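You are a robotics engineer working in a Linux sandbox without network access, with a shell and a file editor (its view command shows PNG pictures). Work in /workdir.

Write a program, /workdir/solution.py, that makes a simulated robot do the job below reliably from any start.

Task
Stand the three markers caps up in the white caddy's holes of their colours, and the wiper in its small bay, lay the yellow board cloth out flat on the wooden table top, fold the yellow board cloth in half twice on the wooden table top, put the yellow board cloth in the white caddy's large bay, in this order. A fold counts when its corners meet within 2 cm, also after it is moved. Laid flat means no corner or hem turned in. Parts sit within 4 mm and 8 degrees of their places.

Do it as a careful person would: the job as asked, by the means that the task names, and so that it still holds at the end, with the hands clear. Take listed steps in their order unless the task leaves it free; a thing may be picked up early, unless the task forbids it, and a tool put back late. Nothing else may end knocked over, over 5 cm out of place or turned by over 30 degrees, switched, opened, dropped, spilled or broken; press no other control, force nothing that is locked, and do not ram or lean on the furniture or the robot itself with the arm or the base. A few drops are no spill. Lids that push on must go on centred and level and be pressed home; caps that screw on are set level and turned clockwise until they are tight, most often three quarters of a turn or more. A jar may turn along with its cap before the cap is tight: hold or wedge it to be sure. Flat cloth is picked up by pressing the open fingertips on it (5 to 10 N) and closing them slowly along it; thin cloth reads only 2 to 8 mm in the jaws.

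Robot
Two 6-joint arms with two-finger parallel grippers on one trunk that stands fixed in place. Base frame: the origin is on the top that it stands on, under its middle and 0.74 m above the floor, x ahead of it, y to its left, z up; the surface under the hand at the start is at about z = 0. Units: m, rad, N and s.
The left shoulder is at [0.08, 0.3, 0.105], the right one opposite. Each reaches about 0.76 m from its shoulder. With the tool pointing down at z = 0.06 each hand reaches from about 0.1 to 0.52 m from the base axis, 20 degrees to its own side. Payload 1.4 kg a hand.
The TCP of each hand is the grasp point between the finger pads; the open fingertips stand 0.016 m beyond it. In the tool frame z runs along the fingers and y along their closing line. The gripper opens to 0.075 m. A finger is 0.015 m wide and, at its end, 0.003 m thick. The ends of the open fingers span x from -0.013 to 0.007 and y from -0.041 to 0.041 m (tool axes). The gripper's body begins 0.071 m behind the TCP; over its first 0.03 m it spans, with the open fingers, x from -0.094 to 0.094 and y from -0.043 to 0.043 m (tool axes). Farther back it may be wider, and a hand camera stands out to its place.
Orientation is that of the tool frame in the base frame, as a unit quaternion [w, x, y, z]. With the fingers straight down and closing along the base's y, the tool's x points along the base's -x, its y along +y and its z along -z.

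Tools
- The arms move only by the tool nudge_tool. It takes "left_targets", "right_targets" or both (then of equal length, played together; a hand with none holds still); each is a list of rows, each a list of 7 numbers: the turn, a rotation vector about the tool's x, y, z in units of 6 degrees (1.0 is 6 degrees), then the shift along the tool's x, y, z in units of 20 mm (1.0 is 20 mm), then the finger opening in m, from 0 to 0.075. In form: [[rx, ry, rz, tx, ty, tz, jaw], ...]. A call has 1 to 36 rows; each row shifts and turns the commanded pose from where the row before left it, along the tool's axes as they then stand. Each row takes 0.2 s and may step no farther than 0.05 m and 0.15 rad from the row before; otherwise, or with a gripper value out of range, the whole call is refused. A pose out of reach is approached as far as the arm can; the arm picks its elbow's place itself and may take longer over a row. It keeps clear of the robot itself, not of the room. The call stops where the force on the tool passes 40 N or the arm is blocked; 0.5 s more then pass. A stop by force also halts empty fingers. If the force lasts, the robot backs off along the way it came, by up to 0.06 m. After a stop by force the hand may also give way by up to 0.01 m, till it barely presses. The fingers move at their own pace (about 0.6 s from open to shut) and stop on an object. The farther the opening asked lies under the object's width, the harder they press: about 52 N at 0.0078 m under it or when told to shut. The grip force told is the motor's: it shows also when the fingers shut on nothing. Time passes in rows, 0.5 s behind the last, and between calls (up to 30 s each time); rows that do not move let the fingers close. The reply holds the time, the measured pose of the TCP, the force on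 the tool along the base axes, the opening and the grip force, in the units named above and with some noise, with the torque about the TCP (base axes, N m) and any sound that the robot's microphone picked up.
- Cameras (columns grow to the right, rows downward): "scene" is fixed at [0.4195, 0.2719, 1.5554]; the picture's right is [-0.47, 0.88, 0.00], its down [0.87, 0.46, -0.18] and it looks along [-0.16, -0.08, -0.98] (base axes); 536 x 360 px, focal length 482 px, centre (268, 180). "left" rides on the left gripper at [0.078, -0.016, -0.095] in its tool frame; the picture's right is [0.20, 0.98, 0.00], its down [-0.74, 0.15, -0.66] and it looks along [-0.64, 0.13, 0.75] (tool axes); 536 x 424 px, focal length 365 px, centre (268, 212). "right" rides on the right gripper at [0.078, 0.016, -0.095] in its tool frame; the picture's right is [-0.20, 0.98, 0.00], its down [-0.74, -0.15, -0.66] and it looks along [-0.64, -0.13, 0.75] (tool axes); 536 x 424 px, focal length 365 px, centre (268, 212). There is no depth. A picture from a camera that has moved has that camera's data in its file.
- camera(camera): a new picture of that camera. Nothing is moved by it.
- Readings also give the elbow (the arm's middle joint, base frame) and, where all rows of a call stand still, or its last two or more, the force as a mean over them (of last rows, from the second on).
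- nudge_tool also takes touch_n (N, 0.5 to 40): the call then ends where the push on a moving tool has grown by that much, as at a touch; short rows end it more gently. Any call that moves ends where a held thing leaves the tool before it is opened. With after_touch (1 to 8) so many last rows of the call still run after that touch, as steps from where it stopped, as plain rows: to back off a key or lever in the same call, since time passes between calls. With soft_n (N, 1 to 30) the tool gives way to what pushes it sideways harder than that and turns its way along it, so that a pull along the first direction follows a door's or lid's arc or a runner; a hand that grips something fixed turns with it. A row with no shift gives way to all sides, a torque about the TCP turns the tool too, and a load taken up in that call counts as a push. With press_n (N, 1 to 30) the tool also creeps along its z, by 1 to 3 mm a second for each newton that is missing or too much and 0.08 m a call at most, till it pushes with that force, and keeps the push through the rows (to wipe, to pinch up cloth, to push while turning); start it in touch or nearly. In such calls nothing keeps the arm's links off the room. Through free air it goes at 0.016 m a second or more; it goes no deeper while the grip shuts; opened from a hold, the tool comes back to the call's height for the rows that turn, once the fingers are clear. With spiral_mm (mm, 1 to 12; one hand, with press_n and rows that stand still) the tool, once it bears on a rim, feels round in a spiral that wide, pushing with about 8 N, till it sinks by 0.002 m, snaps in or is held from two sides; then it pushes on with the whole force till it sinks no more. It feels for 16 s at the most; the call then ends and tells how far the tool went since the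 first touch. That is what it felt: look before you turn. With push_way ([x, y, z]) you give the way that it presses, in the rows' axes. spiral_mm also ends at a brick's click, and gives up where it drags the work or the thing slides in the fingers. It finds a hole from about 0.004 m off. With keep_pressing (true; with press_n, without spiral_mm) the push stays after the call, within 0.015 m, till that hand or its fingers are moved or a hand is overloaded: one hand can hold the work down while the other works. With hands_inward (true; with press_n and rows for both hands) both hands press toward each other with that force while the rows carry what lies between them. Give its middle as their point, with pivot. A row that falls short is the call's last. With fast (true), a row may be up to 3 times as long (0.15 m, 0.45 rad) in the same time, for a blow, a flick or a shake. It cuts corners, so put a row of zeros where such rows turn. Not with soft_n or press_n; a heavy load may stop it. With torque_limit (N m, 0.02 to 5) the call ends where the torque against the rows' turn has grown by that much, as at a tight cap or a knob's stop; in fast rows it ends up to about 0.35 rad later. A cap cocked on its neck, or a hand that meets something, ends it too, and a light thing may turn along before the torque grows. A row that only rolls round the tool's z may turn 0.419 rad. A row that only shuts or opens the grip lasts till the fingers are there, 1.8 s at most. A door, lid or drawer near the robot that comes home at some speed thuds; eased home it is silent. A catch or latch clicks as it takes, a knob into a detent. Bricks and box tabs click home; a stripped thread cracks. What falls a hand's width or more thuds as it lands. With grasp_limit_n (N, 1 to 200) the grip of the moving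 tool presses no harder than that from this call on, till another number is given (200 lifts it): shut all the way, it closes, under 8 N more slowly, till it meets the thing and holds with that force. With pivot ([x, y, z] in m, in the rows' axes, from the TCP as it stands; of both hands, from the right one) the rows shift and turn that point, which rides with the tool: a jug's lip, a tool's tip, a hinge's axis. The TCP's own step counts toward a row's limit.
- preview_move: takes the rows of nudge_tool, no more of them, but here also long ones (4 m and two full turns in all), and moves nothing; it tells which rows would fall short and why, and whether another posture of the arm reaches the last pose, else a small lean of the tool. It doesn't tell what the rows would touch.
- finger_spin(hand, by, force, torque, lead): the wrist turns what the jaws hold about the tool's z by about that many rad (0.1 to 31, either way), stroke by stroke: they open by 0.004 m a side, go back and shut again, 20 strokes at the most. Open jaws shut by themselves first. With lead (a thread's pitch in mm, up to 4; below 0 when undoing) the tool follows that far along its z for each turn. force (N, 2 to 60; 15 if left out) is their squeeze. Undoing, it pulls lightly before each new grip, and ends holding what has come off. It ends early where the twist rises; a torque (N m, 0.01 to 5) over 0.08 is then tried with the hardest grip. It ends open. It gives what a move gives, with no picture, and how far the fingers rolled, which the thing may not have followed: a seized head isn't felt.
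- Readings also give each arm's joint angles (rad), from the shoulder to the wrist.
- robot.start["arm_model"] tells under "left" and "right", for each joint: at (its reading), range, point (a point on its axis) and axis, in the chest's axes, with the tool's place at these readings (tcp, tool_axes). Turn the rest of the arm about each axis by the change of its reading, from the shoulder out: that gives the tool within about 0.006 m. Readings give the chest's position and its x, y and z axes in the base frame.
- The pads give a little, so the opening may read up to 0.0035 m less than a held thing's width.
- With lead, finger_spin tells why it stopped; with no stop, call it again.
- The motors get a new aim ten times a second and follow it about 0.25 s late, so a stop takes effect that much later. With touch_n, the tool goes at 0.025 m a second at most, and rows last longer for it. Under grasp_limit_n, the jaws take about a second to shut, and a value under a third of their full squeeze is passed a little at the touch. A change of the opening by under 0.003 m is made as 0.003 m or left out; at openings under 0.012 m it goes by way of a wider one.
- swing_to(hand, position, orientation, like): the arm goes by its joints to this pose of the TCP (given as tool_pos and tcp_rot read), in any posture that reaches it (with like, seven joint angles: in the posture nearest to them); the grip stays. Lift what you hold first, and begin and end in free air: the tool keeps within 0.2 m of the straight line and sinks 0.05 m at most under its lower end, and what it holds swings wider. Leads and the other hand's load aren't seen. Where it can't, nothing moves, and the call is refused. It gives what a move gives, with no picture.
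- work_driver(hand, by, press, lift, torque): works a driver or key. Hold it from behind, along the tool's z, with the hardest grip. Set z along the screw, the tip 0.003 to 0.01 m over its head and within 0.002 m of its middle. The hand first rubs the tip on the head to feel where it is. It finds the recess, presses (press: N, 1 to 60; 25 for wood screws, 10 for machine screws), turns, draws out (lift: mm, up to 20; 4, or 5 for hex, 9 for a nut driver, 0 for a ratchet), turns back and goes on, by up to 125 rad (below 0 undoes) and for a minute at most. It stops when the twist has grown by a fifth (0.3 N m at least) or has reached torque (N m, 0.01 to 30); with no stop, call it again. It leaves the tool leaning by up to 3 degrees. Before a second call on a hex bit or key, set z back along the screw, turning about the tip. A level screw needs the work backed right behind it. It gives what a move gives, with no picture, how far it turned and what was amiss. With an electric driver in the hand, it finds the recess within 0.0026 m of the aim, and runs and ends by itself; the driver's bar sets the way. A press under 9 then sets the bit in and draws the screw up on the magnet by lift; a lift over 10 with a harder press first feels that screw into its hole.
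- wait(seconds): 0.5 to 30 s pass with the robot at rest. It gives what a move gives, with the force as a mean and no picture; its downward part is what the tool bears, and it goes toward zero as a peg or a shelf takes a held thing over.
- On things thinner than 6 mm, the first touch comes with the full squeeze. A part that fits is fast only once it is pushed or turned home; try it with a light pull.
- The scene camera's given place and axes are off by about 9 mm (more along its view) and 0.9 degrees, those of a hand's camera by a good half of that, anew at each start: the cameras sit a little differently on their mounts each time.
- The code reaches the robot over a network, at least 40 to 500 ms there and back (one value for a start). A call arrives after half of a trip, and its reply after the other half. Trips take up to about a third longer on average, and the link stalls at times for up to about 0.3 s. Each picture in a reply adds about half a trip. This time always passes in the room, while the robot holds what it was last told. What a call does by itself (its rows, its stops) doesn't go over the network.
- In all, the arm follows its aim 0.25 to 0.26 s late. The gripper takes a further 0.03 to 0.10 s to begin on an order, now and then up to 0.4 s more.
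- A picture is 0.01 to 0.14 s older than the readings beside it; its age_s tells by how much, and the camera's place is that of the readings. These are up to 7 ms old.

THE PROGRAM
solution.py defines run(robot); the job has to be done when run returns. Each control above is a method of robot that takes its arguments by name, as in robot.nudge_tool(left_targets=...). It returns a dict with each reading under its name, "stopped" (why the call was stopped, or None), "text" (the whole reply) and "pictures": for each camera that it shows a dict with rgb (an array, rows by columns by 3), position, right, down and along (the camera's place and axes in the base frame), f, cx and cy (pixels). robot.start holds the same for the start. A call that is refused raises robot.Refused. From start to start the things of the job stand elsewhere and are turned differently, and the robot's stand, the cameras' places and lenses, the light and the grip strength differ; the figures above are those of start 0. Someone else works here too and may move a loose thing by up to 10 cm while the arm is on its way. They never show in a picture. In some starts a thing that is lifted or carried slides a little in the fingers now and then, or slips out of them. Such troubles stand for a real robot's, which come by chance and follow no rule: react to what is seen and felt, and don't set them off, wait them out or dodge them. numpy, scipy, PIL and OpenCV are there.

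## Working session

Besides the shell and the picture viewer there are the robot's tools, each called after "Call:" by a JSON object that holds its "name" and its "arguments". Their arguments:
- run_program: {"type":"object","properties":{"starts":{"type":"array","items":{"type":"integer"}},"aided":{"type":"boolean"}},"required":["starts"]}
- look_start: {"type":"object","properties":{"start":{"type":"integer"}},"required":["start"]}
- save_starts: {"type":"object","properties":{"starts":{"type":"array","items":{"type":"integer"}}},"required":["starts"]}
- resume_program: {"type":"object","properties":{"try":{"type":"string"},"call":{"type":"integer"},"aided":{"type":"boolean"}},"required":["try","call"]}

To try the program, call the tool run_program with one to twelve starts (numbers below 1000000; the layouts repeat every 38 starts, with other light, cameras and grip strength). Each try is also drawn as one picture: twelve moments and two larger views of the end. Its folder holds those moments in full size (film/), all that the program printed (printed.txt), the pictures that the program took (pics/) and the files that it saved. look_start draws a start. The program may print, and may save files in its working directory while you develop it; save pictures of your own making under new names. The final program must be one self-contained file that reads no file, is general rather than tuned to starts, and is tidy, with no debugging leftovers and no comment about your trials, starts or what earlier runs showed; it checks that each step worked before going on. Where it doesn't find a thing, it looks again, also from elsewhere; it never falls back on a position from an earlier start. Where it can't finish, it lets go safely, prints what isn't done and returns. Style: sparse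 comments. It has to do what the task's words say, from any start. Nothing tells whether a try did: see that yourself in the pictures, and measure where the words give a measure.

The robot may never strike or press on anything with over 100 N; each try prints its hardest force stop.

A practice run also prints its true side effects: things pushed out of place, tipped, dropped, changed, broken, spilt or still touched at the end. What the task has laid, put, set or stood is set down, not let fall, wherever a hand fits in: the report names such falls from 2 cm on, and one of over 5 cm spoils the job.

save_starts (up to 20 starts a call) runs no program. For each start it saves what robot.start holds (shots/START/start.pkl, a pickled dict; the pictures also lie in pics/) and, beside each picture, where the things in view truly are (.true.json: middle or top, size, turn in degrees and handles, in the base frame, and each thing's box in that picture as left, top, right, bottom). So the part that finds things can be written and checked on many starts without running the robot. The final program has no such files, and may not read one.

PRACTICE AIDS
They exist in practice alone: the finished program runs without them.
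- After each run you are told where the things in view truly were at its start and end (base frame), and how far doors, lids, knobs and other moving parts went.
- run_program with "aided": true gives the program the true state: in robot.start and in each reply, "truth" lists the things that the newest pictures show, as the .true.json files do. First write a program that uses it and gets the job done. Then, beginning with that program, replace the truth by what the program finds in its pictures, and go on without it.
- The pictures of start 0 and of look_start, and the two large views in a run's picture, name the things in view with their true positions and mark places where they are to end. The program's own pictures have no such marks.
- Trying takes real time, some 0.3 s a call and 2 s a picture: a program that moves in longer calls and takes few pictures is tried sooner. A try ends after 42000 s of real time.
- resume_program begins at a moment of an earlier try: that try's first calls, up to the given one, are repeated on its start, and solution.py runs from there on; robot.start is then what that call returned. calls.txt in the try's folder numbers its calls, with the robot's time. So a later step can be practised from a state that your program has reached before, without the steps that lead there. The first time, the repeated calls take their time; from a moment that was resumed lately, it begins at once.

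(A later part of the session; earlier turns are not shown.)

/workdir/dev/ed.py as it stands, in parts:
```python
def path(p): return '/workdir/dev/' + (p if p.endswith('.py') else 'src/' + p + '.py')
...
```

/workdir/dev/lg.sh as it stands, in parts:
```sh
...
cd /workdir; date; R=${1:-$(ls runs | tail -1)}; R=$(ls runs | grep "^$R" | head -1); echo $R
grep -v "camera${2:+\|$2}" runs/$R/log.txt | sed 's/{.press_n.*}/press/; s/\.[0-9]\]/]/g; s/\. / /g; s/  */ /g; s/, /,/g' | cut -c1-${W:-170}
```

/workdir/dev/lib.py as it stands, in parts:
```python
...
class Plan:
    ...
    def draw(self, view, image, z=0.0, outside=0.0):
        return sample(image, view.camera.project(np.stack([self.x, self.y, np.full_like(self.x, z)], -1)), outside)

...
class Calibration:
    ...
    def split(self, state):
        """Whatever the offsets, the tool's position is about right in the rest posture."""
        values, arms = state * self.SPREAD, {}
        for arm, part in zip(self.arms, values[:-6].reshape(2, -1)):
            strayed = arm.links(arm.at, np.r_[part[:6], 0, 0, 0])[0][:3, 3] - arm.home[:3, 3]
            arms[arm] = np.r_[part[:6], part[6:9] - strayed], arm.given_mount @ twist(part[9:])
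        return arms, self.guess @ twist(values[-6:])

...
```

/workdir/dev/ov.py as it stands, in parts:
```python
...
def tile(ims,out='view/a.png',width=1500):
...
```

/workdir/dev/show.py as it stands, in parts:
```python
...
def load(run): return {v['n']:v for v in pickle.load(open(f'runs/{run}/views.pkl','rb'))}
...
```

View /workdir/view/a.png

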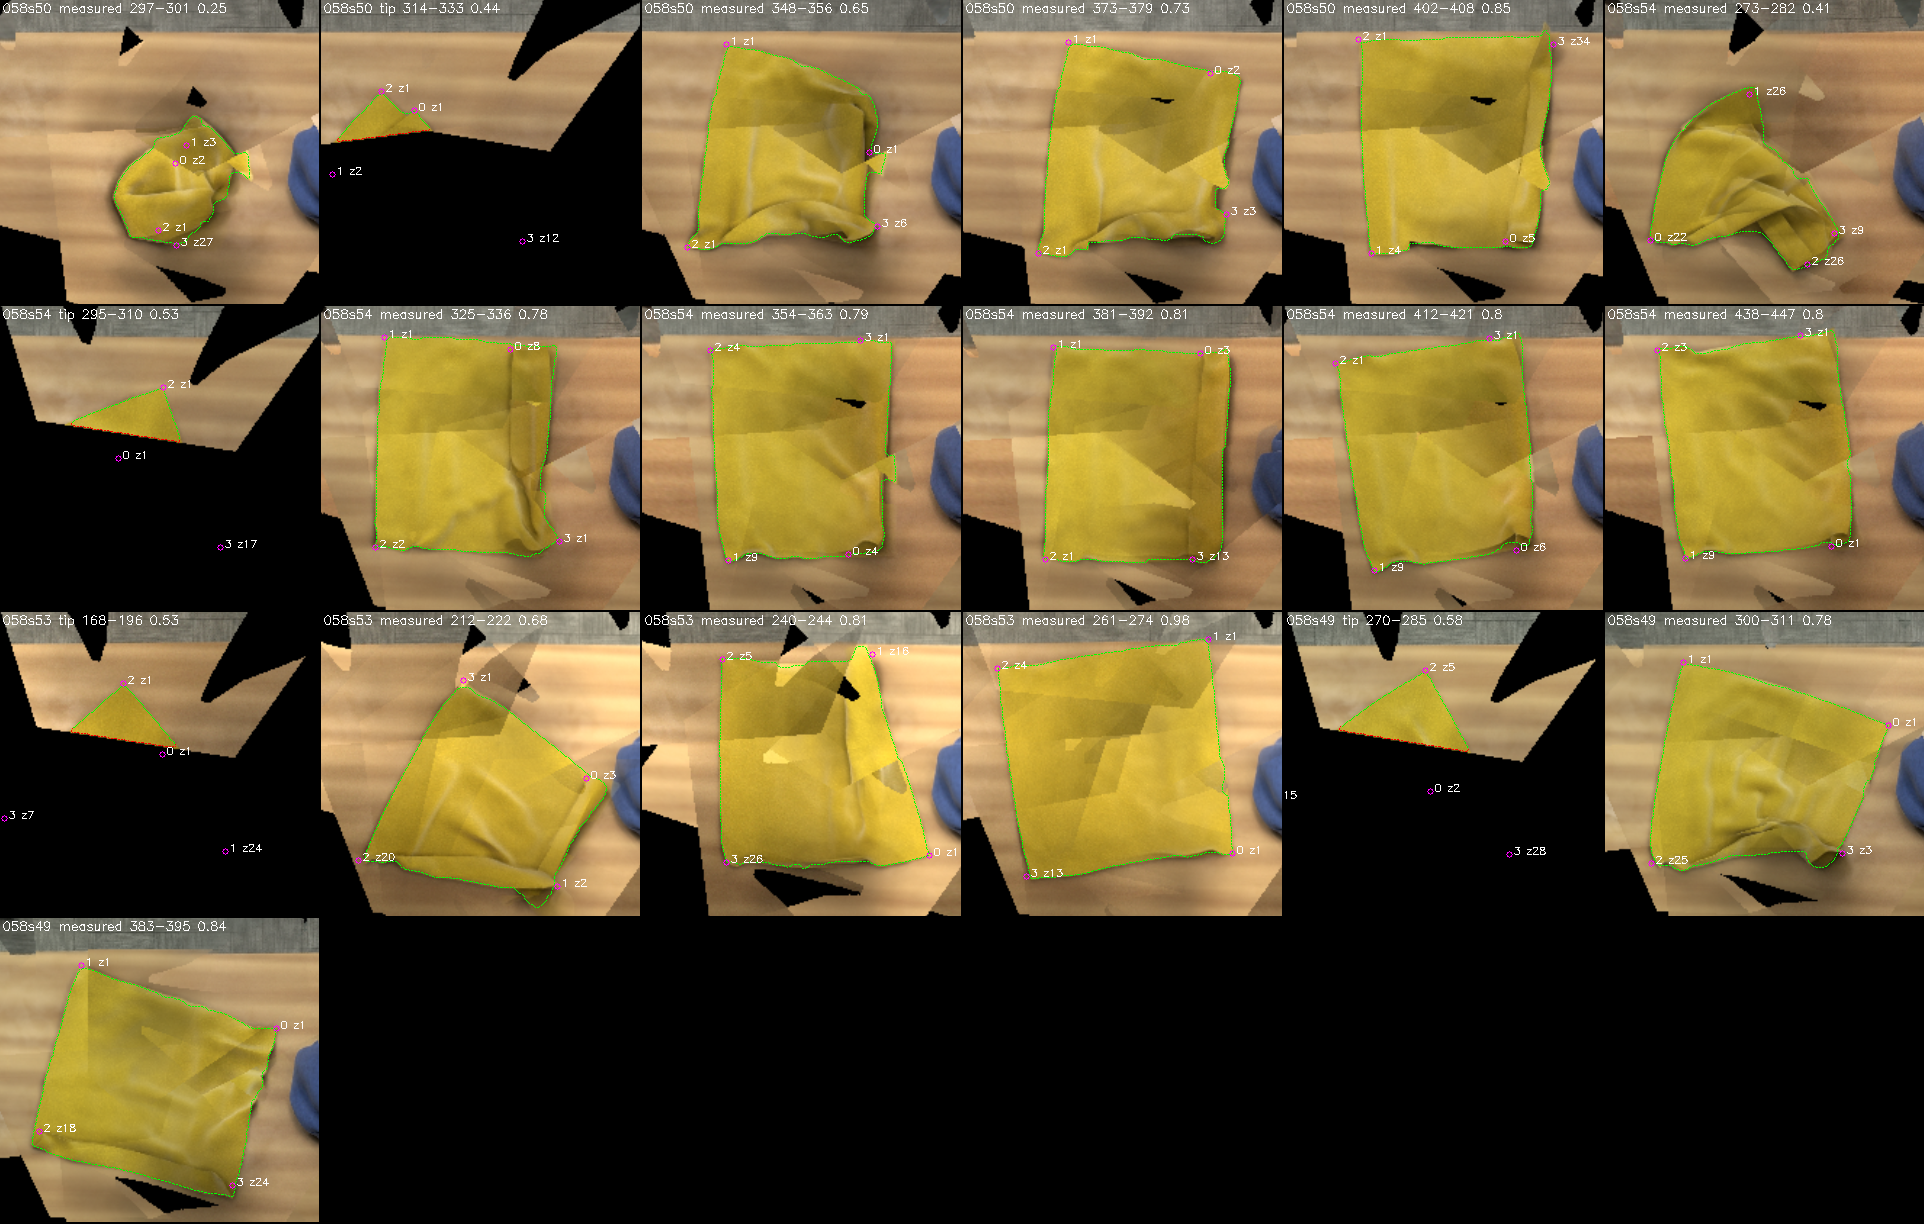

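```bash
cd /workdir; for s in 46 47 49 53; do echo "#### $s"; awk '/VARIANT fold_once/{p=1} p{print} p&&/TRUTH measured/{exit}' runs/058_start$s/log.txt | grep -v "miss\|SCOOP\|SLOW\|apex\|left behind" | sed 's/, /,/g; s/  */ /g; s/{.press_n.*}/press/; s/\.[0-9]\]/]/g' | grep -v "^[0-9]* t.*w7[45]" | cut -c1-150 | tail -32; done
```

```text
#### 46
330 t624.3 l15 [192. 220.1 46] w20.0 g0 f3 roll4.2 r15 [199.2 23.9 47] w19.4 g0 f0 roll-4.1 
331 camera left
 sight [186,217,0] [-6,0,0]
332 camera right
 sight [193,26,0] [-1,0,0]
 TRUTH hover [[[192,-17,1],[486,17,1],[459,295,2],[188,263,28]],0.95,0.028]
333 camera scene
334 t628.1 l4 [184. 218.8 18] w20.0 g0 f11 roll3.3 r4 [195.8 23.3 20] w19.4 g0 f8 roll-3.7 
335 t629.4 l2 [183.9 218.7 19. ] w20.0 g0 f7 roll3.3 r2 [195.1 23.3 20] w19.4 g0 f7 roll-3.9 press 
336 t635.5 l1 [186. 216. 19] w2.6 g6 f8 roll3.8 r1 [196.1 26.5 20] w1.7 g57 f8 roll-4.0 press 
337 t636.9 l3 [189.9 216.6 44] w2.6 g6 f-2 roll3.3 r3 [201.5 24.6 36] w1.7 g57 f-1 roll-3.2 
338 camera left
339 camera right
 TRUTH closed [[[196,-14,30],[474,15,1],[443,305,3],[182,247,49]],0.92,0.049]
 pressed [[180,217,0],[192,25,0]]
340 t639.8 l3 [211.6 221.7 57. ] w2.6 g7 f-2 roll0.3 r3 [223.8 28.6 59] w1.7 g57 f-0 roll-0.6 
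341 camera left
342 camera right
 TRUTH lifted [[[220,-10,54],[474,15,1],[443,305,2],[212,249,62]],0.85,0.062]
343 t643.2 l6 [311.6 233.1 114] w2.6 g6 f-2 roll0.2 r6 [325.7 39.6 116] w1.7 g57 f-1 roll-0.2 
344 camera scene
 TRUTH halfway [[[326,-1,112],[473,15,1],[444,304,2],[316,259,119]],0.59,0.119]
345 t646.4 l8 [427.2 254.6 27] w2.6 g6 f0 roll0.1 r8 [448.8 59.8 28] w1.7 g57 f1 roll-0.5 
346 t648.2 l4 [439.2 257.6 27] w39.4 g0 f0 roll0.2 r4 [459.5 57.3 25] w40.3 g0 f-1 roll-0.1 
347 t649.8 l3 [451.8 257.7 77] w39.4 g0 f-2 roll-0.2 r3 [468.3 56.1 66] w40.3 g0 f0 roll-2.9 
348 t653.8 r15 [ 262.5 -282.8 143] w40.3 g0 f1 roll0.7 
350 camera left
352 camera left
354 camera left
356 camera left
358 camera left
 TRUTH measured [[[473,24,5],[469,17,1],[454,306,1],[447,299,3]],0.5,0.02]
#### 47
435 t626.6 l13 [214.6 223.6 49] w24.8 g0 f2 roll3.6 r13 [217.5 25.5 49] w25.1 g0 f1 roll-3.7 
436 camera left
 sight [208,222,0] [-4,0,0]
437 camera right
 sight [209,25,0] [-3,0,0]
 TRUTH hover [[[497,-26,3],[499,263,1],[208,268,1],[207,-17,3]],0.97,0.009]
438 camera scene
439 t628.6 l4 [211.7 224.4 19] w25.1 g0 f13 roll3.3 r4 [213.2 22.6 17] w25.1 g0 f7 roll-3.5 
440 t629.6 l2 [211.4 224. 19] w25.1 g1 f12 roll3.3 r2 [213.2 22.6 17] w25.1 g0 f10 roll-3.5 press 
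441 t631.3 l5 [212.2 222.3 19] w11.6 g0 f0 roll3.3 r5 [210.5 24. 17] w12.2 g0 f1 roll-2.8 press stopped in row 5 (right hand): the held thing left the
442 t633.1 l1 [215. 221.7 19] w1.7 g50 f11 roll3.9 r1 [214.2 31.4 17. ] w1.7 g50 f11 roll-3.8 press 
443 t634.3 l3 [219.9 223.2 41] w1.7 g50 f-1 roll3.4 r3 [219.2 25.2 30] w1.7 g50 f-2 roll-2.9 
444 camera left
445 camera right
 TRUTH closed [[[487,-28,3],[490,262,1],[216,266,35],[214,-7,36]],0.93,0.037]
 pressed [[204,222,0],[206,24,0]]
446 t635.8 l3 [236.6 222.3 57] w1.7 g50 f-1 roll0.3 r3 [239.1 22.9 58] w1.7 g50 f-0 roll-0.6 
447 camera left
448 camera right
 TRUTH lifted [[[487,-28,3],[490,262,1],[233,265,52],[239,-11,63]],0.87,0.063]
449 t637.8 l6 [341.7 221. 115. ] w1.7 g50 f-0 roll0.3 r6 [339.9 18.6 116] w1.7 g50 f-3 roll-0.2 
450 camera scene
 TRUTH halfway [[[487,-28,4],[490,261,1],[342,264,110],[322,-10,119]],0.59,0.119]
451 t640.2 l8 [475.5 216. 29] w1.7 g50 f1 roll-0.3 r8 [469.4 15.8 28. ] w1.7 g50 f1 roll0.6 
452 t641.0 l4 [485.9 215. 29] w1.7 g50 f-1 roll0.0 r4 [475. 18.4 34. ] w1.7 g50 f0 roll-0.9 right hand out of reach,approached as far as the arm can: 
453 t642.8 l3 [505.8 215.5 78] w39.9 g0 f-0 roll-0.2 r3 [491.9 16.1 73] w39.9 g0 f-0 roll-6.0 
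454 t646.5 r15 [ 261.5 -282.1 139] w39.9 g0 f1 roll0.3 
456 camera left
458 camera left
460 camera left
462 camera left
 TRUTH measured [[[504,-26,1],[492,264,1],[511,255,-6],[500,-27,8]],0.5,0.015]
#### 49
453 camera left
454 camera right
 TRUTH closed [[[463,-37,1],[475,256,1],[198,262,36],[173,-10,12]],0.94,0.037]
 pressed [[188,213,0],[189,31,0]]
455 t649.0 r5 [200.3 30.1 48] w29.0 g0 f1 roll-3.5 
456 camera right
 sight [189,31,0] [-5,0,0]
 TRUTH hover [[[463,-37,1],[475,256,1],[198,262,36],[173,-10,12]],0.94,0.037]
457 t650.5 r4 [192.9 30.3 20] w29.0 g0 f6 roll-3.7 
458 t651.5 r2 [192.7 30.4 19] w29.0 g0 f12 roll-3.7 press 
459 t653.1 r1 [194.4 35.1 19] w2.2 g37 f12 roll-4.2 press 
460 t654.2 r3 [199. 29.3 32. ] w2.2 g37 f-1 roll-3.5 
461 camera right
 TRUTH closed [[[458,-40,1],[472,253,1],[196,263,36],[168,-2,1]],0.93,0.038]
 pressed [[184,32,0]]
462 t655.5 l3 [220.9 213.8 56] w1.8 g52 f-1 roll0.4 r3 [215.6 28.5 56] w2.2 g38 f-2 roll-0.5 
463 camera left
464 camera right
 TRUTH lifted [[[458,-40,1],[472,253,1],[213,263,50],[181,2,23]],0.87,0.052]
465 t657.5 l6 [321.1 211.3 116] w1.8 g52 f-1 roll0.4 r6 [314. 21. 114] w2.2 g37 f-2 roll-0.1 
466 camera scene
 TRUTH halfway [[[466,-41,1],[468,252,1],[313,260,107],[279,-3,80]],0.59,0.115]
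467 t659.8 l8 [452.8 203.3 28] w1.8 g52 f0 roll-0.0 r8 [440.9 11.9 29] w2.2 g37 f-0 roll-0.0 
468 t661.2 l4 [466.4 206.3 28] w39.6 g0 f0 roll-0.2 r4 [452.6 6.7 28] w39.8 g0 f-1 roll0.6 
469 t662.4 l3 [477.8 205.5 78] w39.6 g0 f-1 roll-0.3 r3 [463.9 5.7 76] w39.8 g0 f-2 roll-1.3 
470 t665.9 r14 [ 262.4 -281.8 139] w39.8 g0 f1 roll0.3 
472 camera left
474 camera left
476 camera left
478 camera left
480 camera left
 TRUTH measured [[[473,-44,1],[466,249,1],[477,250,6],[410,3,7]],0.49,0.017]
#### 53
 sight [176,202,0] [2,0,0]
409 camera right
 sight [175,10,0] [-3,0,0]
 TRUTH hover [[[175,-36,1],[471,-31,1],[469,260,4],[181,255,16]],0.98,0.016]
410 camera scene
411 t560.5 l4 [183.1 204.4 19] w24.8 g1 f11 roll3.3 r4 [176.7 6.4 17] w25.2 g0 f8 roll-3.4 
412 t561.5 l2 [183. 204.7 18] w24.8 g1 f12 roll3.4 r2 [176.7 6.5 17] w25.2 g0 f12 roll-3.4 press 
413 t568.3 l5 [183.6 202.7 17] w11.5 g0 f14 roll3.1 r5 [177.2 9.7 16] w11.8 g0 f14 roll-3.8 press 
414 t573.9 l1 [187. 200.9 17] w2.6 g9 f13 roll3.7 r1 [181. 13.6 16] w1.9 g54 f13 roll-4.8 press 
415 t575.0 l3 [190.9 202.4 38] w1.9 g7 f-0 roll3.4 r3 [184.1 8.2 29] w1.9 g54 f-1 roll-3.8 
416 camera left
417 camera right
 TRUTH closed [[[172,-31,19],[461,-36,1],[465,258,4],[196,252,39]],0.93,0.039]
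 pressed [[178,203,0],[172,8,0]]
418 t576.5 l3 [211.4 204. 56] w1.9 g7 f-1 roll0.1 r3 [205.9 9. 56] w1.9 g55 f-0 roll-0.5 
419 camera left
420 camera right
 TRUTH lifted [[[189,-29,48],[461,-36,1],[465,258,4],[224,251,53]],0.87,0.053]
421 t578.5 l6 [314.1 210. 115] w1.9 g8 f-2 roll0.3 r6 [312.6 13.5 115] w1.9 g54 f-1 roll-0.4 
422 camera scene
 TRUTH halfway [[[310,-28,105],[461,-36,1],[465,258,4],[320,259,110]],0.61,0.114]
423 t580.9 l8 [445.8 213.8 28] w1.9 g7 f0 roll0.0 r8 [445.9 14.8 28] w1.9 g54 f0 roll-0.3 
424 t582.3 l4 [467.2 221. 27] w39.6 g0 f-0 roll0.2 r4 [465.7 5.8 26] w40.3 g0 f2 roll0.5 
425 t583.7 l3 [487.1 220.5 77] w39.6 g0 f-1 roll0.1 r3 [485.8 5. 78] w40.3 g0 f1 roll-6.3 
426 t587.4 r15 [ 261.1 -282.6 140] w40.3 g0 f1 roll-0.3 
428 camera left
430 camera left
432 camera left
434 camera left
436 camera left
438 camera left
 TRUTH measured [[[489,-19,2],[468,-34,1],[465,258,3],[458,243,3]],0.51,0.021]
```

```bash
cd /workdir; for s in 46 47 48 49 50 51 52 53 54 55 56; do grep -v "camera\|miss\|TRUTH\|SCOOP\|SLOW\|PEEK\|AFTER" runs/058_start$s/log.txt | grep -B4 "!! \(hover\|pinch\|carry\|measure\|find_tip\)" | sed 's/, /,/g; s/  */ /g; s/{.press_n.*}/press/; s/\.[0-9]\]/]/g; s/roll[-0-9.]*//g' | cut -c1-190 | sed "s/^/$s: /"; done
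```

```text
46: 278 t533.3 l1 [326.8 271.9 14] w1.2 g57 f14  r1 [392.6 -5.1 14. ] w4.1 g10 f13  press 
46: 279 t535.2 l3 [325.7 264.5 28. ] w0.9 g56 f-0  r3 [397.4 5.4 19] w1.2 g57 f2  
46:  pressed [[322,273,0],[389,-10,0]]
46: 282 t537.6 r1 [392.8 2.7 19] w0.9 g57 f1  
46:  !! carry the cloth slipped out
46: --
46: 284 t540.6 l3 [325.5 263.2 78] w40.0 g0 f-1  r3 [390. 2.8 62] w40.0 g0 f-3  
46: 285 t545.1 l17 [383.6 266.5 50] w28.1 g0 f1  r17 [467.6 37.5 49] w28.1 g0 f-3  
46:  sight [377,271,0] [-1,8,0]
46:  sight [469,38,0] [9,0,0]
46:  !! pinch the right hand cannot reach [0.47 0.04 0.03]
46: --
46:  pressed [[454,192,0],[466,97,0]]
46: 300 t568.7 l7 [454.2 188.4 72. ] w24.1 g0 f-8  r7 [470.6 91.9 84] w20.0 g0 f6  left hand out of reach,approached as far as the arm can: row 6 (row 6: the arm would meet the other arm; short 
46: 301 t570.6 l5 [450.2 184.9 116] w24.1 g0 f-10  r5 [470.5 93. 119] w20.0 g0 f8  left hand out of reach,approached as far as the arm can: row 2 (row 2: the arm would meet the other arm; short 
46: 302 t572.1 l4 [449.3 190. 114] w24.1 g0 f-0  r4 [471.8 92.4 123] w20.0 g0 f-1  stopped in row 1 (left hand): the arm was blocked (hand on the other a 
46:  !! hover an arm was stopped on its way: stopped in row 1 (left hand): the arm was blocked (hand on the other arm); the commanded pose is now the measured one
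47: 378 t549.8 l3 [381.8 297.7 74] w40.3 g0 f-2  r3 [407.2 41.5 64] w39.6 g0 f-1  
47: 381 t554.6 l19 [466.2 218.9 54] w28.1 g0 f0  r19 [473.8 67. 45] w35.6 g0 f-0  
47:  sight [468,215,0] [3,0,0]
47:  sight [484,76,0] False
47:  !! hover the cloth has moved
48: 306 t542.0 r1 [475.4 15.7 18] w39.8 g0 f0  
48: 307 t543.7 r3 [474.8 14.9 69] w39.8 g0 f-1  
48: 309 t546.9 r7 [471.3 73.8 50. ] w19.8 g0 f-1  
48:  sight [475,80,0] [25,0,0]
48:  !! pinch the right hand cannot reach [0.5 0.07 0.03]
49: 365 t542.6 l3 [389.3 256.8 71] w39.6 g0 f-1  r3 [366.8 16. 59] w39.6 g0 f-2  
49: 368 t546.6 l18 [429.1 191.3 122] w35.6 g0 f-3  r18 [390.5 49. 130] w31.8 g0 f-2  left hand out of reach,approached as far as the arm can: row 13 (row 13: the arm would meet the other arm; sh
49: 369 t547.8 l6 [431.7 192.7 122] w35.6 g0 f-0  r6 [389. 47.3 130] w31.6 g0 f-1  stopped in row 1 (left hand): the arm was blocked (hand on the other a 
49: 370 t549.3 l6 [432.6 191.9 122. ] w35.6 g0 f-1  r6 [388.2 48.1 130] w31.6 g0 f0  stopped in row 3 (left hand): the arm was blocked (hand on the other a 
49:  !! hover an arm was stopped on its way: stopped in row 3 (left hand): the arm was blocked (hand on the other arm); the commanded pose is now the measured one
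49: --
49: 510 t704.2 l3 [458.3 183.4 74] w39.6 g0 f-2  r3 [407.7 -21.6 74] w40.2 g0 f-1  
49: 513 t708.6 l17 [460.4 156.1 75] w24.6 g0 f-2  r17 [477. 49.8 82] w25.2 g0 f4  left hand out of reach,approached as far as the arm can: row 16 (row 16: the arm would meet the other arm; short
49: 514 t710.2 l6 [459.1 160.4 99] w24.6 g0 f1  r6 [476.3 52.3 104] w25.2 g0 f-2  stopped in row 4 (left hand): the arm was blocked (hand on the other a 
49: 515 t711.7 l5 [459.7 153.8 90] w24.6 g0 f0  r5 [475.6 46.4 98] w25.0 g0 f-1  right hand out of reach,approached as far as the arm can: row 3 (row 3: the arm would meet the other arm; short b
49:  !! hover an arm was stopped on its way: the arm fell short
49: --
49:  pressed [[463,22,0]]
49: 526 t721.3 l8 [450.1 117.3 138] w74.6 g0 f-2  left hand out of reach,approached as far as the arm can: row 2 (row 2: the arm would meet the other arm; short by 0.018 m and 0.087 rad)
49: 527 t722.1 l7 [450.1 117.2 138] w74.6 g0 f-0  left hand out of reach,approached as far as the arm can: row 1 (row 1: the arm would meet the other arm; short by 0.013 m and 0.052 rad)
49: 528 t722.9 l7 [450.1 117.2 138] w74.6 g0 f-1  left hand out of reach,approached as far as the arm can: row 1 (row 1: the arm would meet the other arm; short by 0.014 m and 0.052 rad)
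49:  !! measure an arm was stopped on its way: the arm fell short
50: 394 t678.5 l4 [197. 198.6 27] w30.2 g0 f-0  r4 [200.6 48.2 22] w29.5 g0 f-0  
50: 395 t679.6 l3 [191.5 200.6 37] w30.2 g0 f-2  r3 [198.8 46.3 25] w29.5 g0 f-0  right hand out of reach,approached as far as the arm can: row 1 (row 1: the arm would meet the other arm; short 
50: 396 t680.6 l3 [191. 198.6 44] w30.2 g0 f-1  r3 [196.9 46.5 30. ] w29.5 g0 f-0  right hand out of reach,approached as far as the arm can: row 1 (row 1: the arm would meet the other arm; short
50: 397 t681.7 l3 [189.6 199.5 52] w30.2 g0 f-3  r3 [196.1 47.6 35] w29.5 g0 f-1  right hand out of reach,approached as far as the arm can: row 1 (row 1: the arm would meet the other arm; short 
50:  !! carry the arm fell short
51: 412 t629.4 l3 [403. 248.5 69] w40.0 g0 f-4  r3 [410.8 88.9 43] w40.0 g0 f1  
51: 414 t633.8 l20 [442.9 201.5 119] w42.6 g0 f-1  r20 [385.6 73.8 124] w20.2 g1 f0  left hand out of reach,approached as far as the arm can: row 15 (row 15: the arm would meet the other arm; sh
51: 415 t635.1 l7 [446.3 203.4 119] w42.9 g0 f-0  r7 [381.9 71.4 124] w20.2 g0 f1  stopped in row 2 (left hand): the arm was blocked (hand on the other a 
51: 416 t636.9 l7 [448.7 193.8 119] w42.6 g0 f-1  r7 [380.3 68.9 127] w19.8 g0 f3  left hand out of reach,approached as far as the arm can: row 3 (row 3: the arm would meet the other arm; short 
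51:  !! hover an arm was stopped on its way: the arm fell short
53:  pressed [[465,216,0],[472,125,0]]
53: 328 t458.8 l1 [448.2 216. 30] w2.2 g54 f-3  
53: 329 t459.9 l1 [440. 214.5 30] w40.0 g0 f-2  r1 [464.5 110. 40] w40.0 g0 f1  
53: 330 t461.2 l3 [441.5 212.8 83. ] w40.0 g0 f-1  r3 [458.1 103.8 75. ] w40.0 g0 f-0  
53:  !! hover the right hand cannot reach the cloth
53: --
53: == spread call 346 09:22:48
53: 347 t484.7 l16 [457.6 269.2 49] w29.2 g0 f1  r16 [484.8 70.5 36] w29.2 g0 f-1  
53:  sight [466,271,0] [0,0,0]
53:  sight [496,84,0] False
53:  !! hover the cloth has moved
53: --
53: == spread call 363 09:23:32
53: 364 t503.7 l12 [459.4 270.1 46] w29.2 g0 f1  r12 [483.8 82.4 39] w28.5 g0 f-1  
53:  sight [467,271,0] [-1,0,0]
53:  sight [499,88,0] False
53:  !! hover the cloth has moved
53: --
53: 470 t641.3 l3 [451.8 193.4 71] w39.6 g0 f-2  r3 [423.1 -23.9 67] w40.3 g0 f-0  
53: 473 t646.2 l16 [461.5 171.6 53] w32.6 g0 f3  r16 [476.9 43.7 30] w25.2 g0 f-3  
53: 474 t648.6 l8 [454.6 167.5 116] w32.9 g2 f-2  r8 [492.7 66.7 128] w24.8 g0 f-2  left hand out of reach,approached as far as the arm can: row 5 (row 5: the arm would meet the other arm; short
53: 475 t649.8 l4 [455.5 173.1 119] w32.6 g0 f1  r4 [484.8 55.1 102] w25.2 g0 f-1  stopped in row 1 (left hand): the arm was blocked (hand on the other a left hand out of reach,approached as far
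53:  !! hover an arm was stopped on its way: stopped in row 1 (left hand): the arm was blocked (hand on the other arm); the commanded pose is now the measured one
53: --
53: 476 t650.8 l1 [455.2 171.9 119. ] w40.0 g0 f0  r1 [489.1 53.6 104. ] w40.3 g0 f-1  
53: 477 t652.0 l3 [451.9 170.3 163] w39.6 g0 f2  r3 [486. 58. 156] w40.3 g0 f1  
53: 478 t653.9 r6 [473.1 26.4 51] w29.2 g0 f1  
53:  sight [481,33,0] False
53:  !! hover the cloth has moved
53: --
53: == put_back call 535 09:41:40
53: 536 t740.1 l1 [162.5 261.1 86] w48.1 g0 f-0  
53: == set_down call 536 09:41:41
53: 537 t741.1 l1 [162.5 260.9 86] w40.0 g0 f0  r1 [186.5 31.2 74] w40.3 g0 f0  
53:  !! carry the left hand cannot reach [0.16 0.25 0.12]
54: 430 t690.2 l3 [450.6 239.7 31] w2.1 g52 f-1  r3 [466.1 73.9 16] w0.4 g0 f-0  
54:  pressed [[466,239,0],[480,81,0]]
54: 433 t692.7 r7 [468.5 75.4 50] w33.4 g0 f-0  
54:  sight [480,81,0] [13,2,0]
54:  !! pinch the right hand cannot reach [0.48 0.07 0.03]
56: 261 t410.5 l3 [399.3 267.6 73] w39.7 g0 f0  r3 [425. 129. 72] w39.9 g0 f1  
56: 263 t415.1 l17 [463.1 181.1 103] w27.5 g0 f2  r17 [415.5 62.1 109. ] w31.7 g0 f3  right hand out of reach,approached as far as the arm can: row 15 (row 15: the arm would meet the other arm; 
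56: 264 t416.8 l5 [463.5 183.1 101] w27.5 g0 f0  r5 [415.1 59.8 108] w31.9 g0 f-2  stopped in row 2 (left hand): the arm was blocked (hand on the other a left hand out of reach,approached as far
56: 265 t418.6 l5 [461.8 178.2 95. ] w27.5 g0 f3  r5 [416. 60.6 103] w31.7 g0 f-3  right hand out of reach,approached as far as the arm can: row 3 (row 3: the arm would meet the other arm; short
56:  !! hover an arm was stopped on its way: the arm fell short
56: --
56: 295 t461.3 l3 [243.7 275.9 42] w2.7 g14 f-0  r3 [226.3 83.8 39] w1.7 g57 f-1  
56:  pressed [[232,275,0],[217,85,0]]
56: == lay call 297 09:21:31
56: 298 t465.8 l15 [455.4 222.3 352. ] w2.5 g13 f1  r15 [457.5 19.2 349] w0.0 g44 f-0  stopped in row 13 (right hand): the held thing left the tool; the comm 
56:  !! carry the cloth slipped out
```

```bash
cd /workdir; grep -B1 "sight.*False" runs/058_start{47,53}/log.txt | cut -c1-80; cat > dev/t53.py <<'E'
import sys; sys.path.insert(0,'dev'); from show import *
ims=[]
for a in sys.argv[2:]:
    r,ns=a.split(':'); import glob; run=sorted(glob.glob(f'runs/{r}*'))[0][5:]; Vs=load(run)
    for n in map(int,ns.split(',')): ims.append(draw(Vs[n],float(sys.argv[1])))
tile(ims,width=1620)
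E
cp dev/t53.py dev/pics.py; python3 dev/pics.py 0.75 058_start47:383,436,437 058_start53:349,408,409,419,420
```

```text
runs/058_start47/log.txt-383 camera right
runs/058_start47/log.txt:  sight [484, 76, 0] False
--
runs/058_start53/log.txt-349 camera right
runs/058_start53/log.txt:  sight [496, 84, 0] False
--
runs/058_start53/log.txt-366 camera right
runs/058_start53/log.txt:  sight [499, 88, 0] False
--
runs/058_start53/log.txt-479 camera right
runs/058_start53/log.txt:  sight [481, 33, 0] False
```

View /workdir/view/a.png

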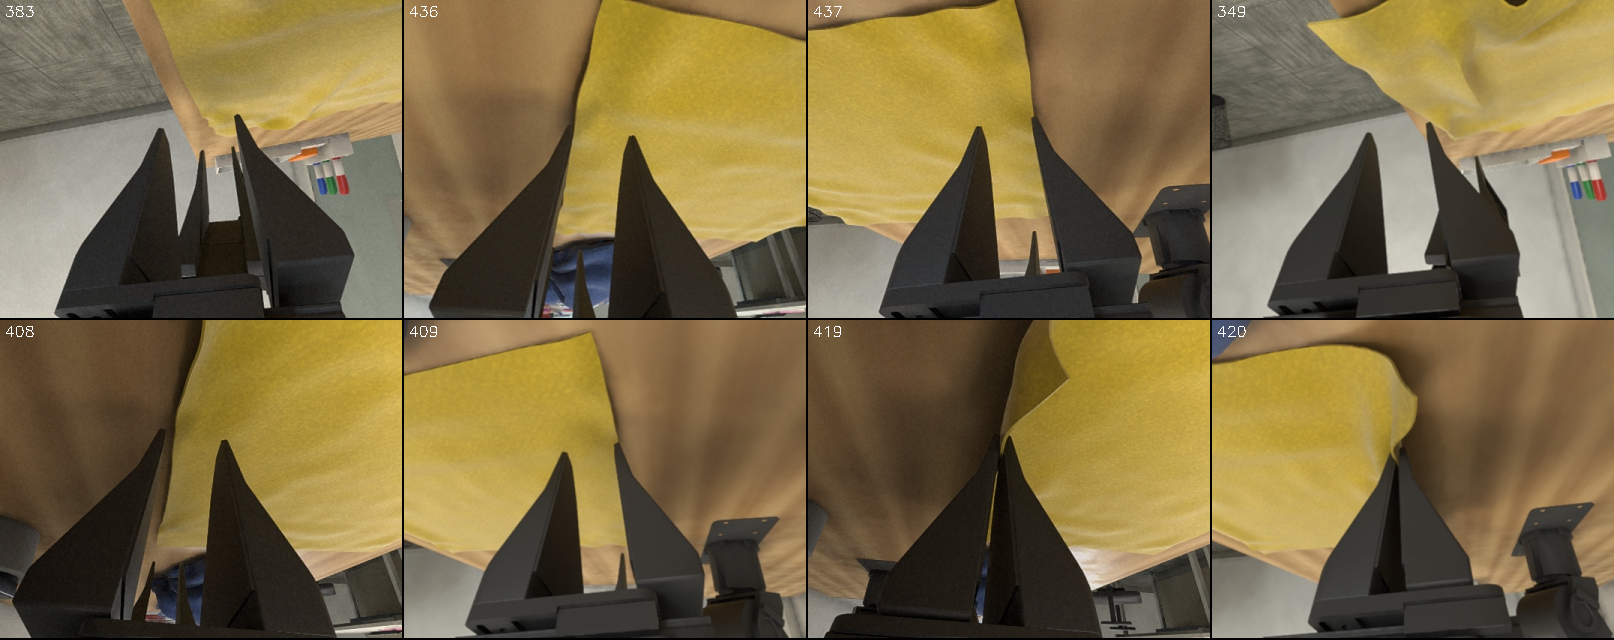

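```bash
cd /workdir; cat > dev/t55.py <<'E'
import sys,glob,re
rows=[]
for f in sorted(glob.glob(f'runs/{sys.argv[1]}*/log.txt')):
    stage=''
    for l in open(f):
        if l.startswith('=='): stage=l.split()[1]
        if l.startswith('SCOOP'):
            d=eval(l[6:]); d['s']=f.split('start')[1][:2]; d['stage']=stage
            if d['kind']=='one' or (d['kind']=='job' and stage in('fold_once','spread')): rows.append(d)
rows.sort(key=lambda d:d['depth']+d['gap']-d['true_gap'])
print(' | '.join('%s%s %s D%.0f g%.0f t%.1f %s'%(d['s'],d['arm'],d['stage'][0],d['depth']+d['gap']-d['true_gap'],d['true_gap'],d['true_tilt'],d['w'] if d['held'] else 'MISS') for d in rows))
E
python3 dev/t55.py 058; python3 dev/pics.py 0.6 058_start49:454,456,461,464,463 058_start46:338,339,341,342 058_start47:447,448 058_start48:359,360
```

```text
46l t D10 g14 t3.5 MISS | 52r s D12 g8 t3.3 2.0 | 48r t D12 g12 t3.1 MISS | 52l s D12 g8 t3.1 1.7 | 48l s D13 g7 t3.5 2.0 | 48r f D13 g7 t3.5 1.8 | 53r s D14 g6 t3.6 1.9 | 56l s D14 g6 t3.2 1.7 | 50l s D14 g6 t3.0 2.2 | 47r s D14 g6 t3.4 1.7 | 48l f D14 g6 t3.5 1.5 | 47l s D14 g6 t3.6 1.7 | 56r t D14 g6 t1.4 MISS | 53l s D14 g6 t3.4 1.9 | 46r f D14 g6 t3.9 1.7 | 52r s D14 g6 t3.5 1.8 | 53l s D14 g6 t3.6 1.9 | 53r s D14 g6 t3.5 1.9 | 48r s D15 g5 t3.3 1.5 | 51l s D15 g5 t3.7 1.6 | 46r t D15 g5 t5.0 1.2 | 56r t D15 g9 t3.8 MISS | 46l f D15 g5 t3.3 2.6 | 49r t D15 g5 t6.5 MISS | 52l t D15 g5 t2.6 1.7 | 56l s D16 g4 t3.4 2.7 | 52r t D16 g8 t3.4 1.4 | 56r t D16 g4 t6.8 2.7 | 49l t D16 g4 t6.6 1.6 | 46l t D16 g8 t5.1 MISS | 47r t D16 g8 t5.2 2.0 | 48r t D16 g4 t5.1 MISS | 51r s D16 g4 t3.9 1.9 | 56r s D16 g4 t3.5 MISS | 52l s D16 g4 t3.4 MISS | 56l t D16 g8 t6.5 1.7 | 49l t D16 g8 t6.4 1.2 | 56r s D16 g4 t4.0 1.7 | 46l t D17 g3 t4.9 2.0 | 56l t D17 g7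 t6.4 MISS | 49l t D17 g7 t3.8 1.6 | 50r s D17 g3 t3.9 2.0 | 52l s D17 g7 t3.5 1.6 | 56r t D17 g7 t6.0 1.7 | 47r t D18 g6 t1.5 1.7 | 53r f D18 g7 t3.4 1.9 | 56r s D18 g6 t3.2 MISS | 48l t D18 g10 t2.8 2.0 | 48l f D18 g7 t3.4 1.8 | 48r f D18 g7 t3.4 1.8 | 49l f D18 g6 t3.0 1.8 | 53l f D18 g6 t3.4 1.9 | 53r t D19 g9 t0.9 1.9 | 54r s D19 g10 t2.7 MISS | 48l f D19 g6 t3.1 1.8 | 56l f D20 g5 t3.5 1.5 | 46l t D20 g8 t2.8 1.7 | 56r f D20 g5 t3.6 MISS | 47r t D20 g4 t1.2 MISS | 48r f D20 g5 t3.5 2.2 | 52r t D20 g8 t2.4 1.8 | 53l t D20 g4 t2.4 1.9 | 47l f D21 g4 t3.3 1.7 | 47r f D21 g4 t3.5 1.7 | 54r s D21 g8 t2.2 2.1 | 49r f D21 g4 t3.7 MISS | 52l t D21 g15 t4.1 7.4 | 54r s D21 g8 t2.7 2.1 | 56r t D21 g7 t3.9 MISS | 54r s D22 g7 t2.5 2.3 | 48r t D22 g10 t2.5 2.2 | 56r t D22 g6 t3.5 1.7 | 48r s D22 g7 t3.4 2.0 | 49r s D22 g7 t3.1 2.0 | 51r t D22 g6 t3.5 2.2 | 51r t D22 g2 t4.7 MISS | 56l t D22 g2 t6.7 MISS | 48r t D23 g9 t0.9 1.8 | 50r s D23 g6 t3.4 2.0 | 54l s D23 g6 t3.1 2.1 | 56r s D23 g5 t3.4 1.7 | 56l t D23 g5 t2.5 2.3 | 50l s D23 g6 t3.1 2.0 | 48l s D23 g6 t3.0 2.0 | 49r t D23 g9 t5.1 1.6 | 54l s D23 g6 t3.3 2.1 | 47r t D24 g8 t3.8 2.0 | 51l s D24 g5 t3.2 1.6 | 48r t D24 g8 t7.0 1.5 | 46l s D24 g5 t3.4 2.0 | 50l s D24 g5 t2.9 2.1 | 54r s D24 g5 t3.8 1.7 | 49l s D24 g5 t3.6 1.8 | 49l s D24 g5 t3.3 1.8 | 49r f D24 g5 t3.8 2.2 | 53r s D24 g5 t3.4 2.6 | 47l t D24 g4 t3.3 1.7 | 54l s D24 g5 t3.1 2.1 | 54l s D24 g5 t3.2 2.7 | 56r f D24 g5 t3.5 2.1 | 51r s D24 g4 t3.2 1.6 | 54l s D24 g4 t3.4 2.1 | 47l t D25 g3 t3.6 2.0 | 53l s D25 g4 t3.8 2.2 | 52l t D25 g3 t1.7 2.4 | 53r t D25 g7 t1.7 1.9 | 46r s D25 g4 t3.6 1.7 | 47l t D26 g2 t3.4 1.7 | 50r s D26 g3 t3.3 2.2 | 46r t D26 g6 t6.7 MISS | 48l t D26 g10 t2.1 2.0 | 49r s D26 g2 t3.5 2.0 | 47l t D28 g0 t1.6 MISS | 51l t D28 g8 t2.3 2.9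 | 49r t D28 g4 t3.7 2.2 | 52l t D28 g8 t2.3 1.8 | 51r t D28 g8 t2.6 2.2 | 51l t D28 g8 t1.8 2.2 | 48l t D29 g3 t1.2 2.2 | 53l t D29 g7 t1.6 2.2 | 52r t D29 g7 t3.9 2.2 | 51l t D29 g3 t1.3 MISS | 49l t D29 g7 t5.0 1.0 | 49l t D29 g3 t1.4 MISS | 56l t D30 g6 t2.6 2.7 | 49r t D31 g7 t4.6 2.8 | 52r t D31 g5 t5.5 MISS | 56l t D31 g1 t1.6 MISS | 48r t D32 g10 t6.4 MISS | 53r t D32 g10 t2.4 2.2 | 53r t D32 g10 t7.4 MISS | 51l t D33 g9 t3.5 1.9 | 51r t D33 g9 t5.1 1.9 | 53l t D34 g4 t2.6 2.2 | 46r t D34 g4 t2.7 2.3 | 53l t D34 g4 t3.6 1.9 | 52l t D34 g4 t6.3 2.2 | 48l t D35 g3 t1.8 2.2 | 52r t D35 g7 t3.6 2.2 | 48l t D35 g7 t2.5 2.2 | 51l t D35 g7 t1.4 2.2 | 47r t D36 g2 t2.5 MISS | 56l t D36 g2 t2.3 MISS | 47l t D36 g2 t3.8 2.0
```

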